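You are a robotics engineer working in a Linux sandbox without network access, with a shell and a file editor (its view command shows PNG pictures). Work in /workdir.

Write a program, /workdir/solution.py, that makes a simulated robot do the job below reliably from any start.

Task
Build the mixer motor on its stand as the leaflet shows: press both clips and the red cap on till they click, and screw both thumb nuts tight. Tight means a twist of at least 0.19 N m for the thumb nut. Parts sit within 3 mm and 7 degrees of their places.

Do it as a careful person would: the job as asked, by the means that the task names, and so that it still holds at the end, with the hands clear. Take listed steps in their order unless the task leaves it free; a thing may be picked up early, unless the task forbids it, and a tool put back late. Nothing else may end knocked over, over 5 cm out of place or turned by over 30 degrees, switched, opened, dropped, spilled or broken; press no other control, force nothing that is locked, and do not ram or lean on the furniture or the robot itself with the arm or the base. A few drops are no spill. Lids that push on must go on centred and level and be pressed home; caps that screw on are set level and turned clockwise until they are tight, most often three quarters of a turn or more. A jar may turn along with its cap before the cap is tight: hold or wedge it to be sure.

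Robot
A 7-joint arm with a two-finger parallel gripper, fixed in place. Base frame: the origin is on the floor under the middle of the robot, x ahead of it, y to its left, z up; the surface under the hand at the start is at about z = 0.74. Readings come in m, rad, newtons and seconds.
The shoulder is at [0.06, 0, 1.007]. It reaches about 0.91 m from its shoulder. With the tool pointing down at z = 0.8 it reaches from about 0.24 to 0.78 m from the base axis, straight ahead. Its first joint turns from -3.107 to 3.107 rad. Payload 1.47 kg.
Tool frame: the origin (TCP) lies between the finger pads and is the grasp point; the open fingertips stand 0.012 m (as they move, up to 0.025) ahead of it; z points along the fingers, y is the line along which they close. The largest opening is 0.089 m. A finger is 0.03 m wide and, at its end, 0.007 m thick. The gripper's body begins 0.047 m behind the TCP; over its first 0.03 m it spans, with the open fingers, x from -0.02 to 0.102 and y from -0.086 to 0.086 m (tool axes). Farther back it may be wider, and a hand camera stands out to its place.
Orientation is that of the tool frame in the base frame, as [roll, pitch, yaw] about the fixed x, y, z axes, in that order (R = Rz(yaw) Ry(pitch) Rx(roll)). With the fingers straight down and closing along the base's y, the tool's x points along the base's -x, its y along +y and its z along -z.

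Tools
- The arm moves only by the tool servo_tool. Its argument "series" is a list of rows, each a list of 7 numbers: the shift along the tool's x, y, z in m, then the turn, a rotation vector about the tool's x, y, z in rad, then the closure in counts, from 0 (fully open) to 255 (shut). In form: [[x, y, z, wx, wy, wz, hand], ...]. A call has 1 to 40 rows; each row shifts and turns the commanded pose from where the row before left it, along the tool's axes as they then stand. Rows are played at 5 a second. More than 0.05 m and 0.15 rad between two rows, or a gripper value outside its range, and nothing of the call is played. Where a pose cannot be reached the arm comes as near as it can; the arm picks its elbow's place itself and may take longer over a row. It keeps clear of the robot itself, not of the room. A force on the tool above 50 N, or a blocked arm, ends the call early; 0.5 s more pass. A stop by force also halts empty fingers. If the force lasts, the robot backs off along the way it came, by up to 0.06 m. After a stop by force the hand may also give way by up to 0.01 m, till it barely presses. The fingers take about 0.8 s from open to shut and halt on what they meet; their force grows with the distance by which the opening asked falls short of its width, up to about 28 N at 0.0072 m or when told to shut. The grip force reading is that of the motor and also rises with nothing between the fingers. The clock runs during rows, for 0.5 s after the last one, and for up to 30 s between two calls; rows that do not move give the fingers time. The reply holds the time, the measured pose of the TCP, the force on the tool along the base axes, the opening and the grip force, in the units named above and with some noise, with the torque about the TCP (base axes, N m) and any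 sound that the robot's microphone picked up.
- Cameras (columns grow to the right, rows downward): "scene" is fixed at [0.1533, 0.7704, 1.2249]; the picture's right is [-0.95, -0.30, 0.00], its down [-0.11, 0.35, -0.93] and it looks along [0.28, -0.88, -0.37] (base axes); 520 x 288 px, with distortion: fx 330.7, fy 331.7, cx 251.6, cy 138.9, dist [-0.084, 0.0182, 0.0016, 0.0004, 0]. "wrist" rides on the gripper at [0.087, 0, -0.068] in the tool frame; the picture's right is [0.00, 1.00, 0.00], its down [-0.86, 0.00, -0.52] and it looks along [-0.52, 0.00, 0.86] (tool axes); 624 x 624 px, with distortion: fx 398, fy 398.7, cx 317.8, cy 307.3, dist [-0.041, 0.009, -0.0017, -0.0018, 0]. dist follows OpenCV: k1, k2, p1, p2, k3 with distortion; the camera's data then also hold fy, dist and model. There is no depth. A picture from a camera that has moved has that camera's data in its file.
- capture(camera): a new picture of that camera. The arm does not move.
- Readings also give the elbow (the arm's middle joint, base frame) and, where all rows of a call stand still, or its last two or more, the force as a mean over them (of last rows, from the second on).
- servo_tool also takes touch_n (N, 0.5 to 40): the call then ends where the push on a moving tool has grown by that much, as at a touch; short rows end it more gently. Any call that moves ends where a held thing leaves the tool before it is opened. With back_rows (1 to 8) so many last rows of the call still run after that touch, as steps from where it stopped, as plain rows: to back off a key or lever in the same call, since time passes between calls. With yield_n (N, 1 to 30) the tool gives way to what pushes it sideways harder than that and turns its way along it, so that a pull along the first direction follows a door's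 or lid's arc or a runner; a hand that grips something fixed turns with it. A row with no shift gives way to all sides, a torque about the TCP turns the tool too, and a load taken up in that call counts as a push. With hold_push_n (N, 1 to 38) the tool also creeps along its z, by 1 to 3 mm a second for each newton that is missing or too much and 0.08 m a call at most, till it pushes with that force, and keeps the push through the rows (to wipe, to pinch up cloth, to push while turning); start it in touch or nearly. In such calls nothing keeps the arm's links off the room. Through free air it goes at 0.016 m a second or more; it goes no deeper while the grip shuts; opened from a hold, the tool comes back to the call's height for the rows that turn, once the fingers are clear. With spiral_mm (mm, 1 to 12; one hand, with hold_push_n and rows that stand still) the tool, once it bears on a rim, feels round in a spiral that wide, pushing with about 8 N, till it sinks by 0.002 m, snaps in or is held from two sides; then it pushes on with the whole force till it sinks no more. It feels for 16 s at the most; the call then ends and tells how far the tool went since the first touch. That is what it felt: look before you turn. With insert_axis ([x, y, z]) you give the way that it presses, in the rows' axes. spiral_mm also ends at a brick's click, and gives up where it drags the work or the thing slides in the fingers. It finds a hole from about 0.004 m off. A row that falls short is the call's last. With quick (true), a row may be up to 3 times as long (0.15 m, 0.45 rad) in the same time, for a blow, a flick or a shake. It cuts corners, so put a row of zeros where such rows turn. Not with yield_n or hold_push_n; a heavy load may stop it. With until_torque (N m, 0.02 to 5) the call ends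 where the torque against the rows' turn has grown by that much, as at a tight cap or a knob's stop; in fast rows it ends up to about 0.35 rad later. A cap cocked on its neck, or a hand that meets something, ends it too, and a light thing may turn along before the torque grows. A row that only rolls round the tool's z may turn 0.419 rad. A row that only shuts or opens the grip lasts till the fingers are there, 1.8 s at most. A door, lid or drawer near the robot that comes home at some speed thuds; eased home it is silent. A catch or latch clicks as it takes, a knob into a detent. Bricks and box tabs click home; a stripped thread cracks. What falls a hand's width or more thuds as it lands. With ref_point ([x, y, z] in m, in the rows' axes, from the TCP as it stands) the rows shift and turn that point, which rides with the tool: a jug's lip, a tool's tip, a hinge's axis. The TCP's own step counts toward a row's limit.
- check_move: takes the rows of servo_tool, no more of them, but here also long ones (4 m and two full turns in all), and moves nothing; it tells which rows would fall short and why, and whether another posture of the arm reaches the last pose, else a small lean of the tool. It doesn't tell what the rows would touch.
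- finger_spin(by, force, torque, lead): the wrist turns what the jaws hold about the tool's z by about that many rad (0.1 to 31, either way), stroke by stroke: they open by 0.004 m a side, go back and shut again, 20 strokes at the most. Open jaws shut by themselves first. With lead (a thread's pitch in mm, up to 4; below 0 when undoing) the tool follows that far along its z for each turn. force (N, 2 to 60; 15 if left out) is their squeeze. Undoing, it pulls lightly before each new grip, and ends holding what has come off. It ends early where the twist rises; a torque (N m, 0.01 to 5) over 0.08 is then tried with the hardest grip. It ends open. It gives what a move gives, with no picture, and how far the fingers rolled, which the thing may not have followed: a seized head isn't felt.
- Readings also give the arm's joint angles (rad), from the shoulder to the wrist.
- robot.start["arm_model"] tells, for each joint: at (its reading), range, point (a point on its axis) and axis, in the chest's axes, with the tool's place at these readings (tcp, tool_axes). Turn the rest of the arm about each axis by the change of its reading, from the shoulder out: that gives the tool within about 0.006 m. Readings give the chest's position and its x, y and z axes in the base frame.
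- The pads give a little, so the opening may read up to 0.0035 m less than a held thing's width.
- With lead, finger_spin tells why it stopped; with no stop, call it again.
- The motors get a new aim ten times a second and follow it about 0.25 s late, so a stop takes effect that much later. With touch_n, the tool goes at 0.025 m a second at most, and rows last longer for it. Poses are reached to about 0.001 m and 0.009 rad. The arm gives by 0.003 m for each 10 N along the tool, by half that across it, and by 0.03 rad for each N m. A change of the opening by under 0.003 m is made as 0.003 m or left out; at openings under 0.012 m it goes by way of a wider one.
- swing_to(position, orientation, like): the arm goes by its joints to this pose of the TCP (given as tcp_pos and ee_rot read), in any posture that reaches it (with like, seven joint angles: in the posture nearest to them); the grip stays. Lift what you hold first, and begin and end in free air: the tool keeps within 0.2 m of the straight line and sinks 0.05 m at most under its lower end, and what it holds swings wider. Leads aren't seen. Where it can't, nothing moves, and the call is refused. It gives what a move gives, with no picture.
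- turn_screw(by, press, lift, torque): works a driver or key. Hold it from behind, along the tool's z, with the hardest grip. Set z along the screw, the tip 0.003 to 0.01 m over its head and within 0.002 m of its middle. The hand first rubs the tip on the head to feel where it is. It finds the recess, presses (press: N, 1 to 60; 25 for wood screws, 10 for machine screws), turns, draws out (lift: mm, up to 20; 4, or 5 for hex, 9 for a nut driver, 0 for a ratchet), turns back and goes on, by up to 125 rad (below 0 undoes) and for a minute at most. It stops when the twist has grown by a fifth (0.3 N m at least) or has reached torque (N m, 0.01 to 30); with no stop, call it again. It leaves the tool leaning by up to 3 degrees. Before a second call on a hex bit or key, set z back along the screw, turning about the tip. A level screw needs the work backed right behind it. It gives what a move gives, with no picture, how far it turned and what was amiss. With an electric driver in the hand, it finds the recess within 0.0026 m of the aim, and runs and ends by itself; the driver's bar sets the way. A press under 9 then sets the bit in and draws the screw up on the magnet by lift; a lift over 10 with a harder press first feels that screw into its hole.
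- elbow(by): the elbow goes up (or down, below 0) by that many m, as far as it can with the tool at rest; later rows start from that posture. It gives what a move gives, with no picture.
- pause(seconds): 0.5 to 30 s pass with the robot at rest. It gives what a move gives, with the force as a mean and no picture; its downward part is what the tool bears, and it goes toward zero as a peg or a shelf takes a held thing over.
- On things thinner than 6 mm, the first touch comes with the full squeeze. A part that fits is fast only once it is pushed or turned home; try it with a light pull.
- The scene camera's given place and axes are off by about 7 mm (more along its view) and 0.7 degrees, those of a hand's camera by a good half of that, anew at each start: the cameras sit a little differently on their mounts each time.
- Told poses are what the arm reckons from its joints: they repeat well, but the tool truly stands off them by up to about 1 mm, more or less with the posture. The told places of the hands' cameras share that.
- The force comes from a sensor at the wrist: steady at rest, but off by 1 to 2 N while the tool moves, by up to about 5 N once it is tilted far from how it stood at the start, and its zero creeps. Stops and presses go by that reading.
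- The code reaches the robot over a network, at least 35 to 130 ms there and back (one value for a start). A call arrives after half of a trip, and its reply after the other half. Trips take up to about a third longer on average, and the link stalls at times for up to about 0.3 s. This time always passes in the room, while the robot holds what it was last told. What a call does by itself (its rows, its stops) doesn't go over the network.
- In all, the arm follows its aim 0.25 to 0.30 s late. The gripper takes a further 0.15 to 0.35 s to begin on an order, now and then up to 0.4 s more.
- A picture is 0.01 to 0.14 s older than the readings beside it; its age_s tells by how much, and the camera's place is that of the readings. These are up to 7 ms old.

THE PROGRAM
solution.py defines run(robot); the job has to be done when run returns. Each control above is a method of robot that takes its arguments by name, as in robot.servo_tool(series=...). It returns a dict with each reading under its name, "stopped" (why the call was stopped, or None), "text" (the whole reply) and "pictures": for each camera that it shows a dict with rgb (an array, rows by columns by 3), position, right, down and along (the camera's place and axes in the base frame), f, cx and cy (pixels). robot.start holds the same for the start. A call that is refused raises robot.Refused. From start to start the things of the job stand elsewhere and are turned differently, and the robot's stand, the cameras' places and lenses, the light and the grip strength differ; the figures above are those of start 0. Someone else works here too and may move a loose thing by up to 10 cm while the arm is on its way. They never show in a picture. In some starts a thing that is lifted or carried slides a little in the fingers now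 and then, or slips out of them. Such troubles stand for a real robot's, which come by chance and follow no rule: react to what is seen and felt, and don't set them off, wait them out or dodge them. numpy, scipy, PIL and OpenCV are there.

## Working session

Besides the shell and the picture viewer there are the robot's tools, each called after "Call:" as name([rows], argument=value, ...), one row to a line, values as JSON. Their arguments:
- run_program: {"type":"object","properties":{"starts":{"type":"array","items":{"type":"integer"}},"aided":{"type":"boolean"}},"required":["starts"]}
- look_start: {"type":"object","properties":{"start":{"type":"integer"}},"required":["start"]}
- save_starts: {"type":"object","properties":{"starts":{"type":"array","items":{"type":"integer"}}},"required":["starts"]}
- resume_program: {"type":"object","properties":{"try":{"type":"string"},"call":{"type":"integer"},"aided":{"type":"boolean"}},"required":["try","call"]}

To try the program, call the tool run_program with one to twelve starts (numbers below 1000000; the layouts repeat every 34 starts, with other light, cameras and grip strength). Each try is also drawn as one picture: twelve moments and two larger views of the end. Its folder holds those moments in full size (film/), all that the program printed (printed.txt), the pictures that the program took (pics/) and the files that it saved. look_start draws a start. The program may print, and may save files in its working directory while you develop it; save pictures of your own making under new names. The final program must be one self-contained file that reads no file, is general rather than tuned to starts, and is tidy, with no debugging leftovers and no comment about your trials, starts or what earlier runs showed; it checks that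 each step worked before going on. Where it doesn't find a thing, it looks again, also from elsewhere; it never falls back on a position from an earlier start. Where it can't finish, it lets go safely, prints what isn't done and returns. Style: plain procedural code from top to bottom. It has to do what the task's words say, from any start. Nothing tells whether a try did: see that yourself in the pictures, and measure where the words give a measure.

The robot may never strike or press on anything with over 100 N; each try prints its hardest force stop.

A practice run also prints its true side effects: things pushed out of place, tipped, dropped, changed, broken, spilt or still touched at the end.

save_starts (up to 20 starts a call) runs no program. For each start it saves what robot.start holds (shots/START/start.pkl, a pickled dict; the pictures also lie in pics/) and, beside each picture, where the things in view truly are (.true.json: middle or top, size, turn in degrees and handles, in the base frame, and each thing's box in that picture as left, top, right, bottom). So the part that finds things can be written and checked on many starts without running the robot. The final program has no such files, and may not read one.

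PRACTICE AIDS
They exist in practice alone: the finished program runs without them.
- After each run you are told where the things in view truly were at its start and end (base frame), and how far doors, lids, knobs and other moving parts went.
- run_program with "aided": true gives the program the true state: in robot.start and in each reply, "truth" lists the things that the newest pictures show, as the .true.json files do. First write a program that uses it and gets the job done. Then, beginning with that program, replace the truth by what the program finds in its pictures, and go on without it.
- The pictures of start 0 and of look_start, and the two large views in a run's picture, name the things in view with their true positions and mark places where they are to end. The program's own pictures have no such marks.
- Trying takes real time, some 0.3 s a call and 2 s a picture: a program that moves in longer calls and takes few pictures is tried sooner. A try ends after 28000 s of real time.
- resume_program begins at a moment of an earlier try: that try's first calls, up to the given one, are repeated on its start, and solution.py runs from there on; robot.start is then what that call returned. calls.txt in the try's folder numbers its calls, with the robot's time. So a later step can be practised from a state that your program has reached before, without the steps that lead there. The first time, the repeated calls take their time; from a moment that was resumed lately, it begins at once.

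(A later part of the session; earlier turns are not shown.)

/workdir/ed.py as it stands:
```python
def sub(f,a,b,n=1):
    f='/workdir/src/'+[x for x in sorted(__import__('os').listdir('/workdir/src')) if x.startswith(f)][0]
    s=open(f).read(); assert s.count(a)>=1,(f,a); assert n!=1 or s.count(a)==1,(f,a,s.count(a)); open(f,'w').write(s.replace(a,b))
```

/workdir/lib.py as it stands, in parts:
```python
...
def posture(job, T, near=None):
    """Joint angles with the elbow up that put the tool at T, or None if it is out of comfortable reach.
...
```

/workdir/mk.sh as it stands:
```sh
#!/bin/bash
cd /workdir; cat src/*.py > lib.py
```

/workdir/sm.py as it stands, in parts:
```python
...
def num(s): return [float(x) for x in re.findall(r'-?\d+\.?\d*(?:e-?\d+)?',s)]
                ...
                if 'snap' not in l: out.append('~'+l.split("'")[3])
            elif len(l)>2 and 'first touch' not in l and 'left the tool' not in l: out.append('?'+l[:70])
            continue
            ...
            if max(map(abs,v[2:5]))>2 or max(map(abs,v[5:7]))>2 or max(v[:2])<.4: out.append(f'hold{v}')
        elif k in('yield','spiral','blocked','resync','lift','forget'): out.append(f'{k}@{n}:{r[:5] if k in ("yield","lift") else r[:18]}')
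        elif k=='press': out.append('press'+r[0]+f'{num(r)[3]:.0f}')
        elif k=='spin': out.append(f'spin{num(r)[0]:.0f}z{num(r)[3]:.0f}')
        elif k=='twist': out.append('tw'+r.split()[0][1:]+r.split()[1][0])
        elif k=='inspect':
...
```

```bash
cd /workdir && python - <<'EOF'
from ed import sub
sub('40','''    for T in way:
        before, joints = joints, posture(job, T, joints)''','''    for T in way[1:]:
        before, joints = joints, posture(job, T, joints)''')
EOF
./mk.sh; grep -A22 "checkpoint 10" runs/030_start158/printed.txt | cut -c1-190 | sed 's/  */ /g'; sed -n '338,356p' runs/030_start158/log.txt | cut -c1-150
```

```text
== checkpoint 10 at call 320
[320 458s] PLAN clip 2.01 w 17.6 lean 0 0 lift 0.0 seat
[325 465s] refit 0.69 [1.72 1.77] [-300.16 207.42 5.3 ] 1.53 T[-1.3,-0.7,0.5]
[328 469s] refit 0.7 [0.63 1.24] [-300.45 207.29 6.71] 0.0 T[-1.,-0.6,-1.,]
[331 474s] grip 17.6 17.6 27.6 [-0.1 0.3 0.3] [ 0. -0.44 -0.76]
[332 475s] carry [-294.95 204.89 0. ] [(267, [0.0, -27.0, 260.0])] [-195. -45. 160.]
[339 485s] hold 0.64 0.0 [ 0.05 -0.13 0.45] [ 0.01 -0.07] T[-0.2,0.3,-0.4]
[339 485s] host 0.67 [-0.36 0.1 1.46] 0.21
[341 488s] set 0.4 True [ 0.16 -0.47] [ -0.15 -21.52 117.88]
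[357 502s] press False 14.8 [-3.9 10.9 26.3] [ 0.66 0.59 -0.2 ]
[363 507s] host 0.65 [ 0.15 -0.15 1.11] 0.19
[363 507s] inspect 0.67 0.68 [ 0.39 -0.35 0.5 ] 1.38 true T[0.,-1.1,1.2]
 [377] servo_tool {'heard': 'snap'}
[377 522s] press True 10.8 [-2.3 8.8 16.1] [-0.06 0.35 -1.8 ]
[383 526s] host 0.64 [ 0.27 -0.38 1.49] 0.2
[383 526s] inspect 0.62 0.64 [ 0.11 -0.05 -0.36] 1.33 true T[0.,-1.1,0.2]
== checkpoint 11 at call 383
[383 526s] PLAN clip 2.39 w 17.6 lean 0 0 lift 0.0 seat
[386 533s] refit 0.71 [1.02 0.24] [-408.58 -157.49 6.43] 0.0 T[-0.4,-1.1,-0.7]
[389 536s] refit 0.74 [0.79 0.44] [-408.61 -157.62 6.72] 0.0 T[-0.4,-1.,-1.,]
[392 541s] grip 17.6 17.6 27.9 [-0.3 0.7 0.3] [ 0.16 -0.28 -0.07]
[393 542s] carry [-402.68 -158.58 0. ] [(207, [0.0, 27.0, 200.0])] [-95. -70. 80.73]
[401 554s] hold 0.53 0.0 [-0.84 -0.18 0.09] [0.11 0.02] T[0.4,0.2,0.2]
[339] capture
[340] servo_tool 1  t=486.0 rt=797 p=[0.2494, -0.4276, 0.9067] F=[0.1, 0.7, 0.0] M=[-0.11, 0.02, -0.01] w=0.0176 g=27.9 q=[-1.136, 0.061, -0.017, 2.15
[341] servo_tool 1 {'touch_n': 3.0} t=487.9 rt=801 p=[0.2491, -0.4271, 0.8836] F=[-0.1, 0.6, 0.7] M=[-0.05, 0.01, -0.01] w=0.0176 g=28.4 q=[-1.133, 0.
[342] servo_tool 1  t=488.8 rt=804 p=[0.2492, -0.4273, 0.8836] F=[-0.6, 1.9, 4.2] M=[-0.05, 0.01, 0.0] w=0.0176 g=27.8 q=[-1.133, 0.096, -0.023, 2.182
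[343] servo_tool 1  t=489.8 rt=806 p=[0.2492, -0.4274, 0.8836] F=[-1.0, 2.9, 6.1] M=[-0.01, 0.02, 0.0] w=0.0176 g=27.7 q=[-1.133, 0.096, -0.023, 2.182
[344] servo_tool 1  t=490.7 rt=810 p=[0.2493, -0.4275, 0.8836] F=[-1.4, 3.8, 8.3] M=[0.01, 0.02, 0.01] w=0.0176 g=28.1 q=[-1.133, 0.096, -0.023, 2.182
[345] servo_tool 1  t=491.5 rt=813 p=[0.2493, -0.4275, 0.8836] F=[-1.5, 3.8, 8.0] M=[0.01, 0.01, 0.01] w=0.0176 g=27.8 q=[-1.133, 0.096, -0.023, 2.182
[346] servo_tool 1  t=492.4 rt=817 p=[0.2493, -0.4275, 0.8835] F=[-1.9, 4.9, 9.6] M=[0.04, 0.04, 0.02] w=0.0176 g=28.0 q=[-1.133, 0.096, -0.023, 2.182
[347] servo_tool 1  t=493.3 rt=821 p=[0.2494, -0.4276, 0.8835] F=[-2.3, 5.5, 11.3] M=[0.07, 0.05, 0.03] w=0.0176 g=28.1 q=[-1.133, 0.098, -0.023, 2.18
[348] servo_tool 1  t=494.1 rt=824 p=[0.2494, -0.4276, 0.8835] F=[-2.8, 6.5, 13.1] M=[0.1, 0.04, 0.04] w=0.0176 g=28.1 q=[-1.133, 0.098, -0.023, 2.18,
[349] servo_tool 1  t=495.0 rt=827 p=[0.2493, -0.428, 0.8836] F=[-2.8, 6.5, 13.3] M=[0.09, 0.05, 0.03] w=0.0176 g=28.4 q=[-1.133, 0.098, -0.023, 2.18,
[350] servo_tool 1  t=495.9 rt=830 p=[0.2493, -0.4279, 0.8836] F=[-2.9, 5.7, 14.5] M=[0.09, 0.04, 0.03] w=0.0176 g=28.1 q=[-1.131, 0.094, -0.023, 2.18
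[351] servo_tool 1  t=496.7 rt=833 p=[0.2494, -0.4279, 0.8836] F=[-3.2, 6.5, 17.1] M=[0.09, 0.01, 0.03] w=0.0176 g=27.6 q=[-1.131, 0.096, -0.023, 2.18
[352] servo_tool 1  t=497.6 rt=836 p=[0.2494, -0.4279, 0.8836] F=[-3.5, 7.0, 18.6] M=[0.12, 0.01, 0.03] w=0.0176 g=27.9 q=[-1.131, 0.096, -0.024, 2.18
[353] servo_tool 1  t=498.4 rt=840 p=[0.2494, -0.428, 0.8836] F=[-4.0, 8.0, 20.2] M=[0.13, 0.01, 0.04] w=0.0176 g=28.2 q=[-1.131, 0.096, -0.024, 2.183
[354] servo_tool 1  t=499.3 rt=842 p=[0.2494, -0.428, 0.8836] F=[-4.0, 8.2, 20.8] M=[0.12, 0.01, 0.04] w=0.0176 g=28.1 q=[-1.131, 0.096, -0.024, 2.183
[355] servo_tool 1  t=500.1 rt=847 p=[0.2495, -0.4281, 0.8835] F=[-4.6, 8.9, 21.7] M=[0.16, -0.01, 0.04] w=0.0176 g=28.2 q=[-1.131, 0.096, -0.024, 2.1
[356] servo_tool 1  t=501.0 rt=850 p=[0.2494, -0.4281, 0.8835] F=[-3.6, 9.9, 23.3] M=[0.16, -0.04, 0.04] w=0.0176 g=28.0 q=[-1.133, 0.096, -0.024, 2.1
[357] servo_tool 1  t=501.8 rt=853 p=[0.2495, -0.4282, 0.8834] F=[-3.9, 10.9, 26.3] M=[0.17, -0.05, 0.06] w=0.0176 g=27.9 q=[-1.133, 0.096, -0.024, 2.
```

```bash
cd /workdir && python - <<'EOF'
s=open('sm.py').read()
s=s.replace("elif len(l)>2 and 'first touch' not in l","elif 'REFUSED' in l: out.append('REF')\n            elif len(l)>2 and 'torque grew' not in l and 'first touch' not in l")
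s=s.replace("        elif k=='twist'","        elif k=='carry' and 'None' in r: out.append(f'NOCARRY@{n}')\n        elif k=='twist'")
s=s.replace("elif k=='spin': out.append(f'spin{num(r)[0]:.0f}z{num(r)[3]:.0f}')","elif k=='spin': out.append(f's{num(r)[0]:.0f}')")
s=s.replace("elif k in('yield','spiral'","elif k=='yield' and num(r)[0]<3: pass\n        elif k in('yield','spiral'")
open('sm.py','w').write(s)
EOF
./mk.sh && cp exp_main.py solution.py
```

```text
(no output)
```

Call:
run_program(starts=[204,205,208,210,211,215,222,223,225,226,234,235], aided=true)

```text
start 204: the program ran to its end; ended at 355 s after 154 calls; force stops 0; side effects: none; picture: runs/031_start204/film.png
truly, at the start (base frame, m): motor bearing middle [0.367, 0.229, 0.744], turned 9.0 degrees; motor bearing middle [0.373, 0.073, 0.744], turned 116.0 degrees; mixer armature middle [0.539, 0.228, 0.81], turned -50.0 degrees; air baffle middle [0.523, -0.403, 0.755], turned 84.0 degrees; wound stator middle [0.424, -0.182, 0.767], turned 118.0 degrees; insulating collar middle [0.421, -0.349, 0.749], turned 85.0 degrees; brush plate middle [0.693, -0.489, 0.746], turned 101.0 degrees; motor brush middle [0.436, 0.188, 0.757], turned -133.0 degrees; copper choke middle [0.427, 0.103, 0.758], turned -145.0 degrees; motor brush middle [0.664, 0.102, 0.748], turned 82.0 degrees; copper choke middle [0.479, 0.237, 0.749], turned -103.0 degrees; bearing bridge middle [0.539, -0.496, 0.757], turned 7.0 degrees; brush clip middle [0.477, 0.213, 0.749], turned -86.0 degrees; thumb nut middle [0.404, -0.086, 0.754], turned 43.0 degrees; brush clip middle [0.572, 0.126, 0.755], turned 74.0 degrees; thumb nut middle [0.585, -0.296, 0.754], turned -134.0 degrees
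truly, at the end (base frame, m): motor bearing middle [0.367, 0.229, 0.744], turned 9.0 degrees; motor bearing middle [0.373, 0.073, 0.744], turned 116.0 degrees; mixer armature middle [0.539, 0.228, 0.81], turned -50.0 degrees; air baffle middle [0.523, -0.403, 0.755], turned 84.0 degrees; wound stator middle [0.424, -0.182, 0.767], turned 118.0 degrees; insulating collar middle [0.421, -0.349, 0.749], turned 85.0 degrees; brush plate middle [0.693, -0.489, 0.746], turned 101.0 degrees; motor brush middle [0.436, 0.188, 0.757], turned -133.0 degrees; motor brush middle [0.664, 0.102, 0.748], turned 82.0 degrees; bearing bridge middle [0.539, -0.496, 0.757], turned 7.0 degrees; thumb nut middle [0.404, -0.086, 0.754], turned 43.0 degrees; brush clip middle [0.572, 0.126, 0.755], turned 74.0 degrees; thumb nut middle [0.579, -0.314, 0.753], turned -121.0 degrees; motor leaflet middle [0.747, -0.204, 0.873], turned -90.0 degrees; motor parts board middle [0.52, 0.07, 0.753], turned -90.0 degrees
                                                                                                                                                                                                                                                                                                                                                                                                                                                                                                                                                                                                                                                                                                                                                                                                                                                                                                                                                                                                                                                                                                                                                                                                                                                                                                                                                                                                                                             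                                                                                                                                                                                                                                                                                                                                                                                                                                                                                                                                                                                                                                                                                                                                                                                                                                                                                                                                                                                                                                                                                                                                                     .

start 205: the program ran to its end; ended at 1055 s after 527 calls; force stops 0; side effects: none; picture: runs/031_start205/film.png
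truly, at the start (base frame, m): motor bearing middle [0.281, 0.351, 0.753], turned -137.0 degrees; motor bearing middle [0.337, 0.488, 0.751], turned -42.0 degrees; mixer armature middle [0.276, 0.175, 0.81], turned -55.0 degrees; air baffle middle [0.415, 0.118, 0.755], turned -105.0 degrees; wound stator middle [0.644, 0.023, 0.767], turned 0.0 degrees; insulating collar middle [0.731, -0.112, 0.749], turned -172.0 degrees; brush plate middle [0.474, 0.005, 0.746], turned 85.0 degrees; motor brush middle [0.515, 0.033, 0.744], turned -48.0 degrees; copper choke middle [0.446, 0.465, 0.749], turned 51.0 degrees; motor brush middle [0.198, 0.456, 0.748], turned 127.0 degrees; copper choke middle [0.132, 0.333, 0.749], turned -162.0 degrees; bearing bridge middle [0.815, 0.003, 0.757], turned -99.0 degrees; brush clip middle [0.262, 0.522, 0.746], turned -46.0 degrees; thumb nut middle [0.486, 0.285, 0.754], turned -159.0 degrees; brush clip middle [0.579, 0.092, 0.746], turned -107.0 degrees; thumb nut middle [0.218, 0.404, 0.763], turned -105.0 degrees
truly, at the end (base frame, m): air baffle middle [0.516, 0.198, 0.777], turned 135.0 degrees; wound stator middle [0.517, 0.198, 0.81], turned -45.0 degrees; insulating collar middle [0.516, 0.198, 0.837], turned 135.0 degrees; brush plate middle [0.516, 0.198, 0.852], turned 135.0 degrees; motor brush middle [0.502, 0.183, 0.859], turned 135.0 degrees; bearing bridge middle [0.516, 0.198, 0.867], turned -45.0 degrees; brush clip middle [0.531, 0.212, 0.863], turned -45.0 degrees; thumb nut middle [0.489, 0.225, 0.892], turned 178.0 degrees; brush clip middle [0.502, 0.183, 0.863], turned -46.0 degrees; thumb nut middle [0.543, 0.171, 0.892], turned -125.0 degrees; bearing cap middle [0.516, 0.198, 0.885], turned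 -28.0 degrees; motor leaflet middle [0.664, 0.316, 0.873], turned -45.0 degrees; motor parts board middle [0.318, 0.347, 0.753], turned -45.0 degrees
                                                                                                                                                                                                                                                                                                                                                                                                                                                                                                                                                                                                                                                                                                                                                                                                                                                                                                                                                                                                                                                                                                                                                                                                                                                                                                                                                                                                                                                                                                                                                                                                                                                                                                                                                                                                                                                                                                                                                                                                                                                                                                                                                                                                                                                                                                                                         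                                                                                                                                                                                                                                                         .

start 208: the program ran to its end; ended at 1000 s after 516 calls; force stops 0; side effects: none; picture: runs/031_start208/film.png
truly, at the start (base frame, m): motor bearing middle [0.525, 0.2, 0.75], turned -38.0 degrees; motor bearing middle [0.459, 0.158, 0.744], turned 134.0 degrees; mixer armature middle [0.149, 0.395, 0.81], turned 168.0 degrees; air baffle middle [0.392, 0.205, 0.755], turned 86.0 degrees; wound stator middle [0.55, 0.117, 0.767], turned -118.0 degrees; insulating collar middle [0.632, -0.004, 0.749], turned 163.0 degrees; brush plate middle [0.747, 0.058, 0.746], turned 151.0 degrees; motor brush middle [0.591, 0.196, 0.748], turned -54.0 degrees; copper choke middle [0.235, 0.291, 0.749], turned -119.0 degrees; motor brush middle [0.158, 0.477, 0.748], turned -12.0 degrees; copper choke middle [0.398, 0.593, 0.749], turned 61.0 degrees; bearing bridge middle [0.847, 0.181, 0.757], turned -151.0 degrees; brush clip middle [0.311, 0.325, 0.755], turned 118.0 degrees; thumb nut middle [0.432, 0.354, 0.763], turned -97.0 degrees; brush clip middle [0.496, 0.361, 0.746], turned -137.0 degrees; thumb nut middle [0.446, 0.607, 0.754], turned 116.0 degrees
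truly, at the end (base frame, m): air baffle middle [0.517, 0.268, 0.777], turned 135.0 degrees; wound stator middle [0.516, 0.268, 0.81], turned -45.0 degrees; insulating collar middle [0.516, 0.268, 0.837], turned 135.0 degrees; brush plate middle [0.517, 0.269, 0.852], turned 135.0 degrees; motor brush middle [0.531, 0.283, 0.859], turned -45.0 degrees; bearing bridge middle [0.516, 0.268, 0.867], turned 135.0 degrees; brush clip middle [0.532, 0.284, 0.863], turned 135.0 degrees; thumb nut middle [0.489, 0.296, 0.892], turned -120.0 degrees; brush clip middle [0.502, 0.254, 0.863], turned 134.0 degrees; thumb nut middle [0.543, 0.242, 0.892], turned 100.0 degrees; bearing cap middle [0.516, 0.268, 0.885], turned 13.0 degrees; motor leaflet middle [0.664, 0.388, 0.873], turned -45.0 degrees; motor parts board middle [0.318, 0.417, 0.753], turned -45.0 degrees
                                                                                                                                                                                                                                                                                                                                                                                                                                                                                                                                                                                                                                                                                                                                                                                                                                                                                                                                                                                                                                                                                                                                                                                                                                                                                                                                                                                                                                                                                                                                                                                    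                                                                                                                                                                                                                                                                                                                                                                                                                                                                                                                                                                                                                                                                                                                                                                                                                                                                                                                                                                                                              .

start 210: the program ran to its end; ended at 1058 s after 747 calls; force stops 0; side effects: none; picture: runs/031_start210/film.png
truly, at the start (base frame, m): motor bearing middle [0.338, 0.237, 0.744], turned 99.0 degrees; motor bearing middle [0.267, 0.589, 0.753], turned 47.0 degrees; mixer armature middle [0.37, 0.175, 0.81], turned 162.0 degrees; air baffle middle [0.687, -0.032, 0.755], turned -127.0 degrees; wound stator middle [0.629, 0.196, 0.767], turned 104.0 degrees; insulating collar middle [0.535, 0.09, 0.749], turned 86.0 degrees; brush plate middle [0.759, 0.079, 0.746], turned -99.0 degrees; motor brush middle [0.084, 0.493, 0.748], turned 44.0 degrees; copper choke middle [0.383, 0.499, 0.758], turned -42.0 degrees; motor brush middle [0.131, 0.542, 0.748], turned -147.0 degrees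; copper choke middle [0.209, 0.324, 0.749], turned -170.0 degrees; bearing bridge middle [0.554, 0.244, 0.757], turned -136.0 degrees; brush clip middle [0.204, 0.602, 0.746], turned 34.0 degrees; thumb nut middle [0.101, 0.426, 0.754], turned -59.0 degrees; brush clip middle [0.337, 0.486, 0.755], turned 70.0 degrees; thumb nut middle [0.476, 0.638, 0.754], turned -13.0 degrees
truly, at the end (base frame, m): motor bearing middle [0.267, 0.589, 0.753], turned 47.0 degrees; mixer armature middle [0.481, 0.304, 0.817], turned 162.0 degrees; air baffle middle [0.481, 0.304, 0.777], turned -45.0 degrees; wound stator middle [0.481, 0.305, 0.81], turned 135.0 degrees; insulating collar middle [0.481, 0.304, 0.837], turned 135.0 degrees; brush plate middle [0.481, 0.303, 0.852], turned -45.0 degrees; motor brush middle [0.496, 0.318, 0.859], turned -45.0 degrees; copper choke middle [0.466, 0.319, 0.86], turned -41.0 degrees; motor brush middle [0.466, 0.289, 0.859], turned -44.0 degrees; copper choke middle [0.496, 0.288, 0.86], turned -177.0 degrees; bearing bridge middle [0.554, 0.244, 0.757], turned -136.0 degrees; brush clip middle [0.466, 0.289, 0.863], turned -45.0 degrees; thumb nut middle [0.101, 0.426, 0.754], turned -59.0 degrees; thumb nut middle [0.476, 0.638, 0.754], turned -13.0 degrees; bearing cap middle [0.456, 0.245, 0.75], turned -167.0 degrees; motor leaflet middle [0.628, 0.423, 0.873], turned -45.0 degrees
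                                                                                                                                                                                                                                                                                                                                                                                                                                                                                                                                                                                                                                                                                                                                                                                                                                                                                                                                                                                                                                                                                                                                                                                                                                                                                                                                                                                                                                                                                                                                                                                                                                                                                                                                                                                                                                                                                                                                                                                                                                                                                                                                                                                                                                                                                                                                                                                                                                                                                                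                                                                                                  .

start 211: the program ran to its end; ended at 1190 s after 633 calls; force stops 0; side effects: none; picture: runs/031_start211/film.png
truly, at the start (base frame, m): motor bearing middle [0.382, 0.263, 0.744], turned 122.0 degrees; motor bearing middle [0.39, 0.334, 0.75], turned -78.0 degrees; mixer armature middle [0.089, 0.475, 0.81], turned -123.0 degrees; air baffle middle [0.41, 0.138, 0.755], turned -118.0 degrees; wound stator middle [0.551, 0.236, 0.767], turned 49.0 degrees; insulating collar middle [0.684, 0.051, 0.749], turned -67.0 degrees; brush plate middle [0.587, 0.117, 0.746], turned 32.0 degrees; motor brush middle [0.44, 0.291, 0.754], turned 13.0 degrees; copper choke middle [0.347, 0.412, 0.758], turned 66.0 degrees; motor brush middle [0.144, 0.621, 0.748], turned 164.0 degrees; copper choke middle [0.258, 0.716, 0.749], turned -119.0 degrees; bearing bridge middle [0.767, 0.178, 0.757], turned 99.0 degrees; brush clip middle [0.451, 0.438, 0.746], turned -140.0 degrees; thumb nut middle [0.353, 0.549, 0.754], turned -78.0 degrees; thumb nut middle [0.048, 0.527, 0.754], turned 160.0 degrees; bearing cap middle [0.53, 0.32, 0.75], turned -53.0 degrees
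truly, at the end (base frame, m): mixer armature middle [0.446, 0.339, 0.817], turned -153.0 degrees; air baffle middle [0.446, 0.34, 0.777], turned 135.0 degrees; wound stator middle [0.446, 0.339, 0.81], turned -45.0 degrees; insulating collar middle [0.446, 0.339, 0.837], turned -45.0 degrees; brush plate middle [0.445, 0.339, 0.852], turned -45.0 degrees; motor brush middle [0.46, 0.353, 0.859], turned 135.0 degrees; bearing bridge middle [0.446, 0.339, 0.867], turned 135.0 degrees; brush clip middle [0.43, 0.324, 0.863], turned 135.0 degrees; thumb nut middle [0.419, 0.366, 0.892], turned 96.0 degrees; brush clip middle [0.46, 0.354, 0.863], turned -45.0 degrees; thumb nut middle [0.472, 0.313, 0.892], turned 139.0 degrees; bearing cap middle [0.446, 0.339, 0.885], turned -52.0 degrees; motor leaflet middle [0.586, 0.477, 0.873], turned -45.0 degrees; motor parts board middle [0.247, 0.488, 0.753], turned -45.0 degrees
                                                                                                                                                                                                                                                                                                                                                                                                                                                                                                                                                                                                                                                                                                                                                                                                                                                                                                                                                                                                                                                                                                                                                                                                                                                                                                                                                                                                                                                                                                                     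                                                                                                                                                                                                                                                                                                                                                                                                                                                                                                                                                                                                                                                                                                                                                                                                                                                                                                                                                                                                                                                                             .

start 215: the program ran to its end; ended at 1028 s after 516 calls; force stops 0; side effects: none; picture: runs/031_start215/film.png
truly, at the start (base frame, m): motor bearing middle [0.509, 0.281, 0.75], turned 9.0 degrees; motor bearing middle [0.5, 0.12, 0.744], turned 149.0 degrees; mixer armature middle [0.481, 0.593, 0.81], turned -161.0 degrees; air baffle middle [0.565, 0.024, 0.755], turned -38.0 degrees; wound stator middle [0.673, 0.067, 0.767], turned -18.0 degrees; insulating collar middle [0.733, -0.112, 0.749], turned 106.0 degrees; brush plate middle [0.854, -0.042, 0.746], turned -31.0 degrees; motor brush middle [0.575, 0.107, 0.748], turned 7.0 degrees; bearing bridge middle [0.931, 0.038, 0.757], turned 152.0 degrees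; thumb nut middle [0.464, 0.195, 0.754], turned 66.0 degrees; thumb nut middle [0.313, 0.352, 0.763], turned -32.0 degrees; bearing cap middle [0.397, 0.413, 0.756], turned 90.0 degrees
truly, at the end (base frame, m): air baffle middle [0.587, 0.197, 0.777], turned -45.0 degrees; wound stator middle [0.587, 0.198, 0.81], turned -45.0 degrees; insulating collar middle [0.587, 0.198, 0.837], turned 135.0 degrees; brush plate middle [0.587, 0.198, 0.852], turned -45.0 degrees; motor brush middle [0.602, 0.212, 0.859], turned 134.0 degrees; motor brush middle [0.573, 0.183, 0.859], turned -46.0 degrees; bearing bridge middle [0.587, 0.198, 0.867], turned 135.0 degrees; brush clip middle [0.572, 0.183, 0.863], turned 135.0 degrees; thumb nut middle [0.56, 0.225, 0.892], turned 44.0 degrees; brush clip middle [0.602, 0.213, 0.863], turned 135.0 degrees; thumb nut middle [0.614, 0.171, 0.892], turned -58.0 degrees; bearing cap middle [0.587, 0.198, 0.885], turned 90.0 degrees; motor leaflet middle [0.772, 0.275, 0.873], turned -43.0 degrees; motor parts board middle [0.369, 0.334, 0.753], turned -46.0 degrees
                                                                                                                                                                                                                                                                                                                                                                                                                                                                                                                                                                                                                                                                                                                                                                                                                                                                                                                                                                                                                                                                                                                                                                                                                                                                                                                            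                                                                                                                                                                                                                                                                                                                                                                                                                                                                                                                                                                                                                                                                                                                                                                                                                                                                                                                                                                                                                                                                                                                                                                                                                                                                      .

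start 222: the program ran to its end; ended at 1094 s after 544 calls; force stops 0; side effects: none; picture: runs/031_start222/film.png
truly, at the start (base frame, m): motor bearing middle [0.439, -0.305, 0.744], turned -86.0 degrees; motor bearing middle [0.389, 0.132, 0.744], turned 15.0 degrees; mixer armature middle [0.393, 0.027, 0.81], turned 44.0 degrees; air baffle middle [0.547, -0.444, 0.755], turned 42.0 degrees; wound stator middle [0.573, -0.293, 0.767], turned 94.0 degrees; insulating collar middle [0.418, -0.41, 0.749], turned -106.0 degrees; brush plate middle [0.471, -0.191, 0.746], turned 109.0 degrees; motor brush middle [0.407, -0.084, 0.748], turned -109.0 degrees; copper choke middle [0.38, 0.286, 0.749], turned 15.0 degrees; motor brush middle [0.428, 0.292, 0.757], turned 60.0 degrees; copper choke middle [0.685, 0.231, 0.749], turned -58.0 degrees; bearing bridge middle [0.668, -0.417, 0.757], turned -77.0 degrees; brush clip middle [0.589, -0.017, 0.752], turned 170.0 degrees; thumb nut middle [0.458, -0.006, 0.754], turned 94.0 degrees; brush clip middle [0.579, 0.176, 0.755], turned -20.0 degrees; thumb nut middle [0.456, -0.081, 0.754], turned -30.0 degrees
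truly, at the end (base frame, m): mixer armature middle [0.555, -0.075, 0.817], turned 14.0 degrees; air baffle middle [0.556, -0.075, 0.777], turned 90.0 degrees; wound stator middle [0.556, -0.075, 0.81], turned 90.0 degrees; insulating collar middle [0.556, -0.074, 0.837], turned -90.0 degrees; brush plate middle [0.556, -0.075, 0.852], turned 90.0 degrees; bearing bridge middle [0.554, -0.075, 0.867], turned -90.0 degrees; brush clip middle [0.535, -0.075, 0.863], turned -90.0 degrees; thumb nut middle [0.555, -0.113, 0.892], turned -1.0 degrees; brush clip middle [0.577, -0.075, 0.863], turned 90.0 degrees; thumb nut middle [0.555, -0.037, 0.892], turned -54.0 degrees; bearing cap middle [0.554, -0.075, 0.885], turned 7.0 degrees; motor leaflet middle [0.744, -0.095, 0.873], turned -90.0 degrees; motor parts board middle [0.52, 0.17, 0.753], turned -90.0 degrees
                                                                                                                                                                                                                                                                                                                                                                                                                                                                                                                                                                                                                                                                                                                                                                                                                                                                                                                                                                                                                                                                                                                                                                                                                                                                                                                                                                                                                                                                                                                                                                               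                                                                                                                                                                                                                                                                                                                                                                                                                                                                                                                                                                                                                                                                                                                                                                                                                                                                                                                                                                                                                   .

start 223: the program ran to its end; ended at 1205 s after 602 calls; force stops 0; side effects: none; picture: runs/031_start223/film.png
truly, at the start (base frame, m): motor bearing middle [0.49, 0.506, 0.744], turned -170.0 degrees; motor bearing middle [0.148, 0.307, 0.744], turned 176.0 degrees; mixer armature middle [0.359, 0.176, 0.81], turned 153.0 degrees; air baffle middle [0.588, -0.015, 0.755], turned 154.0 degrees; wound stator middle [0.48, 0.132, 0.767], turned -164.0 degrees; insulating collar middle [0.618, 0.101, 0.749], turned 137.0 degrees; brush plate middle [0.792, -0.024, 0.746], turned -20.0 degrees; motor brush middle [0.55, 0.223, 0.754], turned -179.0 degrees; copper choke middle [0.42, 0.242, 0.745], turned -112.0 degrees; bearing bridge middle [0.647, -0.113, 0.757], turned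 -148.0 degrees; brush clip middle [0.269, 0.175, 0.746], turned 174.0 degrees; thumb nut middle [0.264, 0.545, 0.754], turned 146.0 degrees; brush clip middle [0.383, 0.085, 0.746], turned -32.0 degrees; thumb nut middle [0.32, 0.31, 0.763], turned 65.0 degrees; bearing cap middle [0.229, 0.395, 0.756], turned -126.0 degrees; motor parts board middle [0.318, 0.346, 0.753], turned -45.0 degrees
truly, at the end (base frame, m): air baffle middle [0.517, 0.198, 0.777], turned 135.0 degrees; wound stator middle [0.517, 0.198, 0.81], turned -45.0 degrees; brush plate middle [0.517, 0.198, 0.852], turned -45.0 degrees; motor brush middle [0.531, 0.212, 0.859], turned -45.0 degrees; bearing bridge middle [0.517, 0.198, 0.867], turned 135.0 degrees; brush clip middle [0.532, 0.213, 0.863], turned 136.0 degrees; thumb nut middle [0.543, 0.171, 0.892], turned -5.0 degrees; brush clip middle [0.502, 0.183, 0.863], turned -45.0 degrees; thumb nut middle [0.489, 0.225, 0.892], turned 40.0 degrees; bearing cap middle [0.517, 0.198, 0.885], turned -125.0 degrees; motor leaflet middle [0.664, 0.317, 0.873], turned -45.0 degrees; motor parts board middle [0.318, 0.346, 0.753], turned -45.0 degrees
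                                                                                                                                                                                                                                                                                                                                                                                                                                                                                                                                                                                                                                                                                                                                                                                                                                                                                                                                                                                                                                                                                                                                                                                                                                                                                                                                                                                                                                                                                                                                                                                                                                                                                                                                                                                                                                                                                                                                                                                                                                                                                                                                                                                                                                                                                                                                                                                                                                                                                                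                                                                                                  .

start 225: the program ran to its end; ended at 1345 s after 693 calls; force stops 0; side effects: none; picture: runs/031_start225/film.png
truly, at the start (base frame, m): motor bearing middle [0.179, 0.351, 0.744], turned -21.0 degrees; motor bearing middle [0.334, 0.339, 0.753], turned 160.0 degrees; mixer armature middle [0.436, 0.397, 0.819], turned -177.0 degrees; air baffle middle [0.495, 0.101, 0.755], turned 51.0 degrees; wound stator middle [0.625, 0.156, 0.767], turned -6.0 degrees; insulating collar middle [0.646, -0.076, 0.749], turned 58.0 degrees; brush plate middle [0.739, -0.027, 0.746], turned -42.0 degrees; motor brush middle [0.285, 0.559, 0.748], turned 83.0 degrees; copper choke middle [0.298, 0.355, 0.758], turned -123.0 degrees; motor brush middle [0.47, 0.189, 0.748], turned 35.0 degrees; copper choke middle [0.319, 0.433, 0.758], turned 33.0 degrees; bearing bridge middle [0.685, 0.063, 0.757], turned -153.0 degrees; brush clip middle [0.398, 0.2, 0.746], turned 113.0 degrees; thumb nut middle [0.211, 0.454, 0.754], turned 130.0 degrees; brush clip middle [0.394, 0.153, 0.746], turned 50.0 degrees; thumb nut middle [0.482, 0.309, 0.758], turned 171.0 degrees
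truly, at the end (base frame, m): mixer armature middle [0.552, 0.233, 0.817], turned -147.0 degrees; air baffle middle [0.552, 0.234, 0.777], turned -45.0 degrees; wound stator middle [0.551, 0.234, 0.81], turned -45.0 degrees; insulating collar middle [0.551, 0.234, 0.837], turned 135.0 degrees; brush plate middle [0.551, 0.234, 0.852], turned -45.0 degrees; motor brush middle [0.566, 0.249, 0.859], turned 135.0 degrees; bearing bridge middle [0.551, 0.233, 0.867], turned 135.0 degrees; brush clip middle [0.566, 0.249, 0.863], turned -45.0 degrees; thumb nut middle [0.578, 0.206, 0.892], turned 107.0 degrees; brush clip middle [0.537, 0.219, 0.863], turned 135.0 degrees; thumb nut middle [0.525, 0.26, 0.892], turned 37.0 degrees; bearing cap middle [0.551, 0.233, 0.885], turned -37.0 degrees; motor leaflet middle [0.699, 0.353, 0.873], turned -45.0 degrees; motor parts board middle [0.354, 0.382, 0.753], turned -45.0 degrees
                                                                                                                                                                                                                                                                                                                                                                                                                                                                                                                                                                                                                                                                                                                                                                                                                                                                                                                                                                                                                                                                                                                                                                                                                                                                                                                                                                                                                                                                                                                  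                                                                                                                                                                                                                                                                                                                                                                                                                                                                                                                                                                                                                                                                                                                                                                                                                                                                                                                                                                                                                                                                                .

start 226: the program ran to its end; ended at 1146 s after 555 calls; force stops 0; side effects: none; picture: runs/031_start226/film.png
truly, at the start (base frame, m): motor bearing middle [0.222, -0.432, 0.75], turned -167.0 degrees; motor bearing middle [0.33, -0.148, 0.744], turned 171.0 degrees; mixer armature middle [0.356, -0.297, 0.819], turned 130.0 degrees; air baffle middle [0.17, -0.527, 0.755], turned -116.0 degrees; wound stator middle [0.173, -0.338, 0.767], turned 91.0 degrees; insulating collar middle [-0.058, -0.605, 0.749], turned -123.0 degrees; brush plate middle [0.107, -0.732, 0.746], turned -163.0 degrees; motor brush middle [0.225, -0.215, 0.748], turned -113.0 degrees; motor brush middle [0.315, -0.431, 0.754],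 turned 113.0 degrees; bearing bridge middle [0.208, -0.803, 0.757], turned -61.0 degrees; brush clip middle [0.445, -0.045, 0.746], turned 126.0 degrees; thumb nut middle [0.263, -0.25, 0.763], turned -115.0 degrees; brush clip middle [0.628, -0.379, 0.746], turned 112.0 degrees; thumb nut middle [0.492, -0.067, 0.754], turned 110.0 degrees; bearing cap middle [0.642, -0.324, 0.747], turned 54.0 degrees
truly, at the end (base frame, m): mixer armature middle [0.269, -0.445, 0.817], turned 160.0 degrees; air baffle middle [0.268, -0.445, 0.777], turned -135.0 degrees; wound stator middle [0.268, -0.446, 0.81], turned 45.0 degrees; insulating collar middle [0.269, -0.446, 0.837], turned -135.0 degrees; brush plate middle [0.269, -0.446, 0.852], turned -135.0 degrees; motor brush middle [0.283, -0.46, 0.859], turned 46.0 degrees; motor brush middle [0.254, -0.431, 0.859], turned -134.0 degrees; bearing bridge middle [0.268, -0.446, 0.867], turned -135.0 degrees; brush clip middle [0.284, -0.461, 0.863], turned -134.0 degrees; thumb nut middle [0.295, -0.419, 0.892], turned -141.0 degrees; brush clip middle [0.254, -0.431, 0.863], turned 45.0 degrees; thumb nut middle [0.242, -0.472, 0.892], turned -154.0 degrees; bearing cap middle [0.268, -0.446, 0.885], turned 55.0 degrees; motor leaflet middle [0.388, -0.593, 0.873], turned -135.0 degrees; motor parts board middle [0.417, -0.248, 0.753], turned -135.0 degrees
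                                                                                                                                                                                                                                                                                                                                                                                                                                                                                                                                                                                                                                                                                                                                                                                                                                                                                                                                                                                                                                                                                                                                                                                                                                                                                                                                                                                                                                                                                                                                                                                                                                                                                                                                                                                                                                                                                                                                                                                                                                                                                                                                                                                                                                                                                                                                                                                                                                                                                                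                                                                                                  .

start 234: the program ran to its end; ended at 1182 s after 577 calls; force stops 0; side effects: none; picture: runs/031_start234/film.png
truly, at the start (base frame, m): motor bearing middle [0.601, 0.259, 0.748], turned -61.0 degrees; motor bearing middle [0.301, 0.322, 0.753], turned 115.0 degrees; mixer armature middle [0.462, 0.316, 0.81], turned 21.0 degrees; air baffle middle [0.522, 0.076, 0.755], turned 11.0 degrees; wound stator middle [0.625, 0.121, 0.767], turned -46.0 degrees; insulating collar middle [0.656, -0.061, 0.749], turned 88.0 degrees; brush plate middle [0.746, 0.011, 0.746], turned -30.0 degrees; motor brush middle [0.36, 0.577, 0.748], turned 130.0 degrees; copper choke middle [0.366, 0.305, 0.745], turned 42.0 degrees; motor brush middle [0.299, 0.508, 0.757], turned -55.0 degrees; copper choke middle [0.243, 0.514, 0.758], turned 124.0 degrees; bearing bridge middle [0.869, 0.096, 0.757], turned -105.0 degrees; brush clip middle [0.19, 0.469, 0.755], turned -110.0 degrees; thumb nut middle [0.23, 0.394, 0.763], turned 155.0 degrees; brush clip middle [0.127, 0.411, 0.746], turned -94.0 degrees; thumb nut middle [0.328, 0.45, 0.763], turned -21.0 degrees
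truly, at the end (base frame, m): mixer armature middle [0.516, 0.269, 0.817], turned 21.0 degrees; air baffle middle [0.517, 0.269, 0.777], turned -45.0 degrees; wound stator middle [0.517, 0.269, 0.81], turned -45.0 degrees; insulating collar middle [0.517, 0.269, 0.837], turned 135.0 degrees; brush plate middle [0.517, 0.269, 0.852], turned -45.0 degrees; motor brush middle [0.531, 0.283, 0.859], turned 135.0 degrees; bearing bridge middle [0.516, 0.269, 0.867], turned -45.0 degrees; brush clip middle [0.502, 0.254, 0.863], turned -45.0 degrees; thumb nut middle [0.543, 0.242, 0.892], turned 135.0 degrees; brush clip middle [0.532, 0.284, 0.863], turned 135.0 degrees; thumb nut middle [0.489, 0.296, 0.892], turned -49.0 degrees; bearing cap middle [0.516, 0.269, 0.885], turned -180.0 degrees; motor leaflet middle [0.664, 0.388, 0.873], turned -45.0 degrees; motor parts board middle [0.293, 0.428, 0.753], turned -47.0 degrees
                                                                                                                                                                                                                                                                                                                                                                                                                                                                                                                                                                                                                                                                                                                                                                                                                                                                                                                                                                                                                                                                                                                                                                                                                                                                                                                                                                                                                                                                                                                 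                                                                                                                                                                                                                                                                                                                                                                                                                                                                                                                                                                                                                                                                                                                                                                                                                                                                                                                                                                                                                                                                                 .

start 235: the program ran to its end; ended at 1183 s after 608 calls; force stops 0; side effects: none; picture: runs/031_start235/film.png
truly, at the start (base frame, m): motor bearing middle [0.472, 0.245, 0.744], turned 103.0 degrees; motor bearing middle [0.414, 0.472, 0.753], turned 5.0 degrees; mixer armature middle [0.233, 0.452, 0.81], turned 103.0 degrees; air baffle middle [0.608, 0.145, 0.755], turned 113.0 degrees; wound stator middle [0.752, 0.204, 0.767], turned 46.0 degrees; insulating collar middle [0.718, 0.057, 0.749], turned -65.0 degrees; brush plate middle [0.826, -0.001, 0.746], turned -40.0 degrees; motor brush middle [0.46, 0.6, 0.744], turned 174.0 degrees; motor brush middle [0.59, 0.42, 0.748], turned -164.0 degrees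; copper choke middle [0.493, 0.317, 0.745], turned -138.0 degrees; bearing bridge middle [0.896, 0.161, 0.757], turned -124.0 degrees; brush clip middle [0.341, 0.349, 0.746], turned -131.0 degrees; thumb nut middle [0.552, 0.231, 0.754], turned 32.0 degrees; brush clip middle [0.393, 0.55, 0.755], turned -176.0 degrees; thumb nut middle [0.363, 0.423, 0.763], turned 122.0 degrees; bearing cap middle [0.481, 0.633, 0.747], turned -61.0 degrees
truly, at the end (base frame, m): air baffle middle [0.622, 0.304, 0.777], turned -45.0 degrees; wound stator middle [0.623, 0.304, 0.81], turned 135.0 degrees; insulating collar middle [0.623, 0.304, 0.837], turned -45.0 degrees; brush plate middle [0.623, 0.304, 0.852], turned -45.0 degrees; motor brush middle [0.637, 0.319, 0.859], turned 135.0 degrees; motor brush middle [0.608, 0.289, 0.859], turned 135.0 degrees; bearing bridge middle [0.622, 0.305, 0.867], turned -45.0 degrees; brush clip middle [0.608, 0.289, 0.863], turned -46.0 degrees; thumb nut middle [0.595, 0.331, 0.892], turned 6.0 degrees; brush clip middle [0.637, 0.319, 0.863], turned -45.0 degrees; thumb nut middle [0.649, 0.277, 0.892], turned 104.0 degrees; bearing cap middle [0.622, 0.305, 0.885], turned -46.0 degrees; motor leaflet middle [0.77, 0.423, 0.873], turned -45.0 degrees; motor parts board middle [0.424, 0.453, 0.753], turned -45.0 degrees
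                                                                                                                                                                                                                                                                                                                                                                                                                                                                                                                                                                                                                                                                                                                                                                                                                                                                                                                                                                                                                                                                                                                                                                                                                                                                                                                                                                                                                                                                                                                                                                                                                                                                                                                                                                                                                                                                                                                                                                                                                                                                                                                                                                                                                                                                                                                                                                                                                                                                                                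                                                                                                  .
```

```bash
cd /workdir; W=700 python sm.py 031; cut -c1-200 runs/031_start204/printed.txt | sed 's/  */ /g' | sed -n '14,50p'
```

```text
031_start204 [] |0 nut@21>rest(c16 L40>50) !the thumb nut is no longer where it was. nut@41>rest(c15 L40>50) !a pose is out of reach. nut@48>rest(c15 L40>52) beari@66(c19 L50>50) !a pose is out of reach. beari@74(c18 L50>50) !a pose is out of reach. beari@79(c18 L50>50) !a pose is out of reach. beari@84(c18 L50>50) !a pose is out of reach. beari@89(c18 L50>50)  ...  of reach. beari@114(c18 L50>50) !a pose is out of reach. beari@119(c18 L50>50) !a pose is out of reach. beari@124(c18 L50>50) !a pose is out of reach. beari@129(c18 L50>50) !a pose is out of reach. beari@134(c18 L50>50) !a pose is out of reach. beari@139(c18 L50>50) !a pose is out of reach. beari@144(c18 L50>50) !a pose is out of reach. END 0 355s 

031_start205 [] |0 beari@21(c19 L50>50) |3 stato@99 !the stator is no longer where it was. stato@111 resync@133:[-1.06 -0.35 -3.52 |4 colla@136 hold[0.34, 0.51, -0.28, -0.04, -1.51, -0.76, -4.22] resync@157:[-0.28 -0.71 -3.4  |6 choke@184 !the choke has slipped. choke@203 |8 brush@249>rest(c16 L60>28) brush@268 insp@293:0.61/0.73 T[0.5, -0.1, 0.9, 180.0] |10 clip@318 pressT15 |11 clip@353 pressT16 |14 cap@434 pressT11 |15 nut@466 s16 s6 tw.25T |16 nut@494 s19 s16 s2 tw.25T END 17 1055s 

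031_start208 [] |0 beari@23(c18 L45>47) |10 clip@270 pressT13 |11 clip@306 pressT14 |14 cap@388 pressT12 |15 nut@420 !the thumb nut is no longer where it was. nut@433 s17 s16 s5 tw.25T |16 nut@464>rest nut@482 s19 s16 s2 tw.25T END 17 1000s 

031_start210 [] |0 beari@21(c21 L0>0) |6 choke@164 yield@183:3.58  hold[0.41, 0.59, -0.19, -0.08, -1.7, 2.84, -0.04] resync@197:[ 0.46 0.96 -1.56] |9 brush@250 !the brush has slipped. brush@268 brush@274(c18 L60>30) insp@301:0.49/0.54 T[0.4, 0.1, 1.7, 180.0] |10 clip@301 ~thud !the clip has slipped. ~thud clip@335>rest(c13 L50>40) clip@353>rest(c14 L55>35) !the clip has slipped. clip@388>rest(c20 L40>50) clip@407 !the clip has slipped. clip@445>rest(c14 L50>40) clip@466>rest(c14 L55>35) clip@486 pressT14 |11 !the clip was not found. END 11 1058s 

031_start211 [] |0 beari@21(c19 L50>50) hold[0.34, 0.68, -0.15, 0.1, -2.14, -6.48, -0.08] insp@49:0.64/0.75 T[-0.1, 0.1, 2.6, 11.0] |2 baffl@74 !the air baffle has slipped. baffl@93 |3 stato@115 !the stator is no longer where it was. stato@129 |5 plate@174 hold[0.26, 0.66, 0.78, -0.03, 3.34, -0.26, -0.2] |6 choke@198 !the choke has slipped. choke@219>rest(c16 L ...  0.71 0.14 -2.4 ] insp@268:0.68/0.67 T[0.9, -0.5, 0.6, 180.0] |7 choke@268 !a pose is out of reach. choke@275 |8 brush@299(c12 L35>35) |10 clip@354>rest clip@373 pressT15 |11 clip@410 pressT14 |14 cap@492 cap@500 pressT12 resync@531:[-0.41 0.82 -1.53] |15 nut@532>rest nut@550>rest nut@569 s19 s16 s3 tw.25T |16 nut@599 s19 s16 s3 tw.25T END 17 1190s 

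031_start215 [] |0 beari@25(c16 L0>34) |8 brush@216 brush@223(c15 L25>65) |10 clip@276 pressT15 |11 clip@313 resync@332:[-0.35 1.68 0.37]  pressT15 |12 bridg@354>rest(c20 L55>55) bridg@374 |14 cap@423 pressT12 |15 nut@455 s17 s16 s4 tw.25T |16 nut@484 s19 s15 s4 tw.25T END 17 1028s 

031_start222 [] |0 beari@21(c19 L50>50) |6 choke@168 insp@191:0.53/0.62 T[1.4, -1.1, 0.3] |10 clip@261 pressF25 pressT14 |11 clip@326 pressT15 |14 cap@407 pressT12 |15 nut@440 s19 s16 s2 tw.25T |16 nut@471>rest(c15 L60>30) nut@489>rest nut@509 s19 s16 s3 tw.25T END 17 1094s 

031_start223 [] |0 brush@21>rest(c15 L0>0) choke@51>rest beari@73(c19 L50>50) |6 choke@219(c18 L55>35) resync@247:[ 0.99 0.42 -2.17] insp@250:0.51/0.65 T[0.4, 0.1, 1.1, 180.0] |8 brush@274 insp@297:0.67/0.76 T[0.1, 0.8, 1.1] |10 clip@323 pressT12 |11 clip@356 pressF26 pressT16 |14 cap@468 pressT14 |15 nut@500 s17 s16 s5 tw.25T |16 nut@530>rest(c13 L35>55) nut@548>rest nut@568 s18 s16 s4 tw.25T END 17 1205s 

031_start225 [] |0 nut@21>rest(c13 L12>53) !the thumb nut has slipped. nut@46>rest(c13 L12>56) !the thumb nut has slipped. beari@70(c19 L50>50) blocked@83:[ 0.04 -0.16 3.02] !something is in the way of the fingers at the  beari@94>rest blocked@105:[0.39 0.42 8.06] [ !something is in the way of the fingers at the  beari@126(c19 L50>50) |3 stato@203 resync@226:[- ... ke@306 resync@328:[-0.35 -0.07 -4.6  |10 clip@381>rest(c14 L50>40) clip@403 pressT15 |11 clip@443>rest(c14 L55>35) clip@466 pressT14 |14 cap@549 yield@570:3.62  yield@576:3.42  spiral@577:[ 1.51 -2.47 -0.08 pressT9 |15 nut@591>rest(c14 L60>27) nut@598>rest(c15 L60>30) nut@614>rest nut@630 s19 s16 s4 tw.25T |16 nut@659 s20 s15 s2 tw.25T END 17 1345s 

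031_start226 REF [] |0 beari@35(c18 L20>20) |7 choke@210 resync@232:[ 0.21 -0.5 -1.9 ] |10 clip@287 pressT16 |11 clip@324 pressT14 |12 bridg@361(c18 L55>55) yield@386:34.87 |13 beari@396 !no free way for the arm. ?[400] elbow {'out of reach, approached as far as the arm can': 'row 1' beari@400 |14 cap@424 pressT11 |15 nut@455 s19 s16 s4 tw.25T |16 nut@483>rest(c13 L35>55) nut@501>rest nut@520 s18 s16 s4 tw.25T END 17 1146s 

031_start234 [] |0 choke@21>rest beari@38>rest beari@57(c19 L50>50) |6 choke@207>rest(c23 L45>45) choke@225 |10 clip@323 pressT15 |11 clip@362>rest(c16 L30>60) clip@380>rest(c16 L30>60) clip@401 pressT15 |14 cap@484 pressT10 |15 nut@516 s20 s16 s2 tw.25T |16 nut@545 s18 s15 s4 tw.25T END 17 1182s 

031_start235 ['choke'] |0 beari@40(c18 L50>50) |4 colla@139 resync@160:[ 0.07 -0.64 -3.2  |6 choke@188>rest(c20 L50>40) choke@211 |7 choke@249>rest(c15 L45>45) choke@269 |9 brush@319>rest(c16 L40>40) brush@337>rest(c15 L60>30) brush@356 insp@381:0.74/0.77 T[1.7, 0.6, 0.4, 180.0] |10 clip@381 pressT17 |11 clip@417 pressT15 |12 bridg@456 resync@479:[-0.21 -0.21 -3.5  |14 cap@506 pressT11 |15 nut@545 s20 s16 s2 tw.25T |16 nut@576 s18 s16 s4 tw.25T END 17 1183s 

== checkpoint 0 at call 21
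[21 32s] PLAN thumb nut 16.02 w 12 lean 40 50 lift 1.45 [130.77 12.01 12.67]
[27 71s] refit 0.73 [0.67 3. ] [121.49 30.56 15.25] 177.0 T[-1.1,-0.,-1.1] tilt180
[31 78s] refit 0.38 [0.79 2.72] [120.5 30.44 15.19] 177.28 T[-15.,-72.9,-1.,] tilt180
Trying again: the thumb nut is no longer where it was.
[41 93s] find thumb nut [0.78] [[105.0, -43.0, 14.0]]
[41 93s] PLAN thumb nut 15.32 w 12 lean 40 50 lift 0.0 [130.77 12.01 12.67]
[46 121s] refit 0.7 [1.3 2.2] [105.38 -42. 15.08] 177.8 T[0.1,-0.5,-0.9] tilt180
Trying again: a pose is out of reach.
[48 123s] PLAN thumb nut 14.63 w 12 lean 40 52 lift 0.0 [130.77 12.01 12.67]
[51 155s] refit 0.71 [0.41 0.17] [105.79 -41.94 15.11] 177.66 T[-0.3,-0.5,-0.9] tilt180
[55 162s] refit 0.71 [1.5 0.8] [104.61 -43.27 14.91] 178.59 T[0.9,0.8,-0.7] tilt180
[58 166s] grip 12.7 12 21.5 [ 0. 1.9 -0.3] [ 0.25 -0.43 0.03]
[59 168s] carry [99, 211, 211, 189, 171, 159, 152, 151, 155, 163, 176, 192, 211, 211, 87]
[62 178s] hold 0.54 0.0 [ 0.5 -0.01 -0.18] [ 0.22 -0.02] T[0.1,0.1,0.6] tilt89
[64 181s] set -0.7 True [-0. 0.35] [130.75 12.39 12.07]
[66 183s] PLAN bearing 18.74 w 26 lean 50 50 lift 5.23 seat
[72 202s] refit 0.78 [1.23 0. ] [-247.08 -182.17 4.07] 0.0 T[-1.3,0.3,0.1]
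Trying again: a pose is out of reach.
[74 205s] PLAN bearing 18.36 w 26 lean 50 50 lift 5.68 seat
[77 212s] refit 0.77 [0.69 0. ] [-247.68 -181.84 4.13] 0.0 T[-0.7,-0.,,0.1]
Trying again: a pose is out of reach.
[79 214s] PLAN bearing 18.36 w 26 lean 50 50 lift 5.68 seat
[82 221s] refit 0.78 [0.15 0. ] [-247.59 -181.96 4.12] 0.0 T[-0.8,0.1,0.1]
Trying again: a pose is out of reach.
[84 224s] PLAN bearing 18.36 w 26 lean 50 50 lift 5.68 seat
[87 231s] refit 0.77 [0.13 0. ] [-247.66 -181.85 4.12] 0.0 T[-0.7,0.,,0.1]
Trying again: a pose is out of reach.
[89 233s] PLAN bearing 18.36 w 26 lean 50 50 lift 5.68 seat
[92 240s] refit 0.78 [0.38 0. ] [-247.9 -182.15 4.09] 0.0 T[-0.5,0.3,0.1]
Trying again: a pose is out of reach.
[94 243s] PLAN bearing 18.36 w 26 lean 50 50 lift 5.68 seat
[97 250s] refit 0.78 [0.33 0. ] [-247.71 -181.88 4.11] 0.0 T[-0.7,0.,,0.1]
Trying again: a pose is out of reach.
[99 252s] PLAN bearing 18.36 w 26 lean 50 50 lift 5.68 seat
[102 259s] refit 0.78 [0.11 0. ] [-247.69 -181.78 4.07] 0.0 T[-0.7,-0.1,0.1]
Trying again: a pose is out of reach.
```

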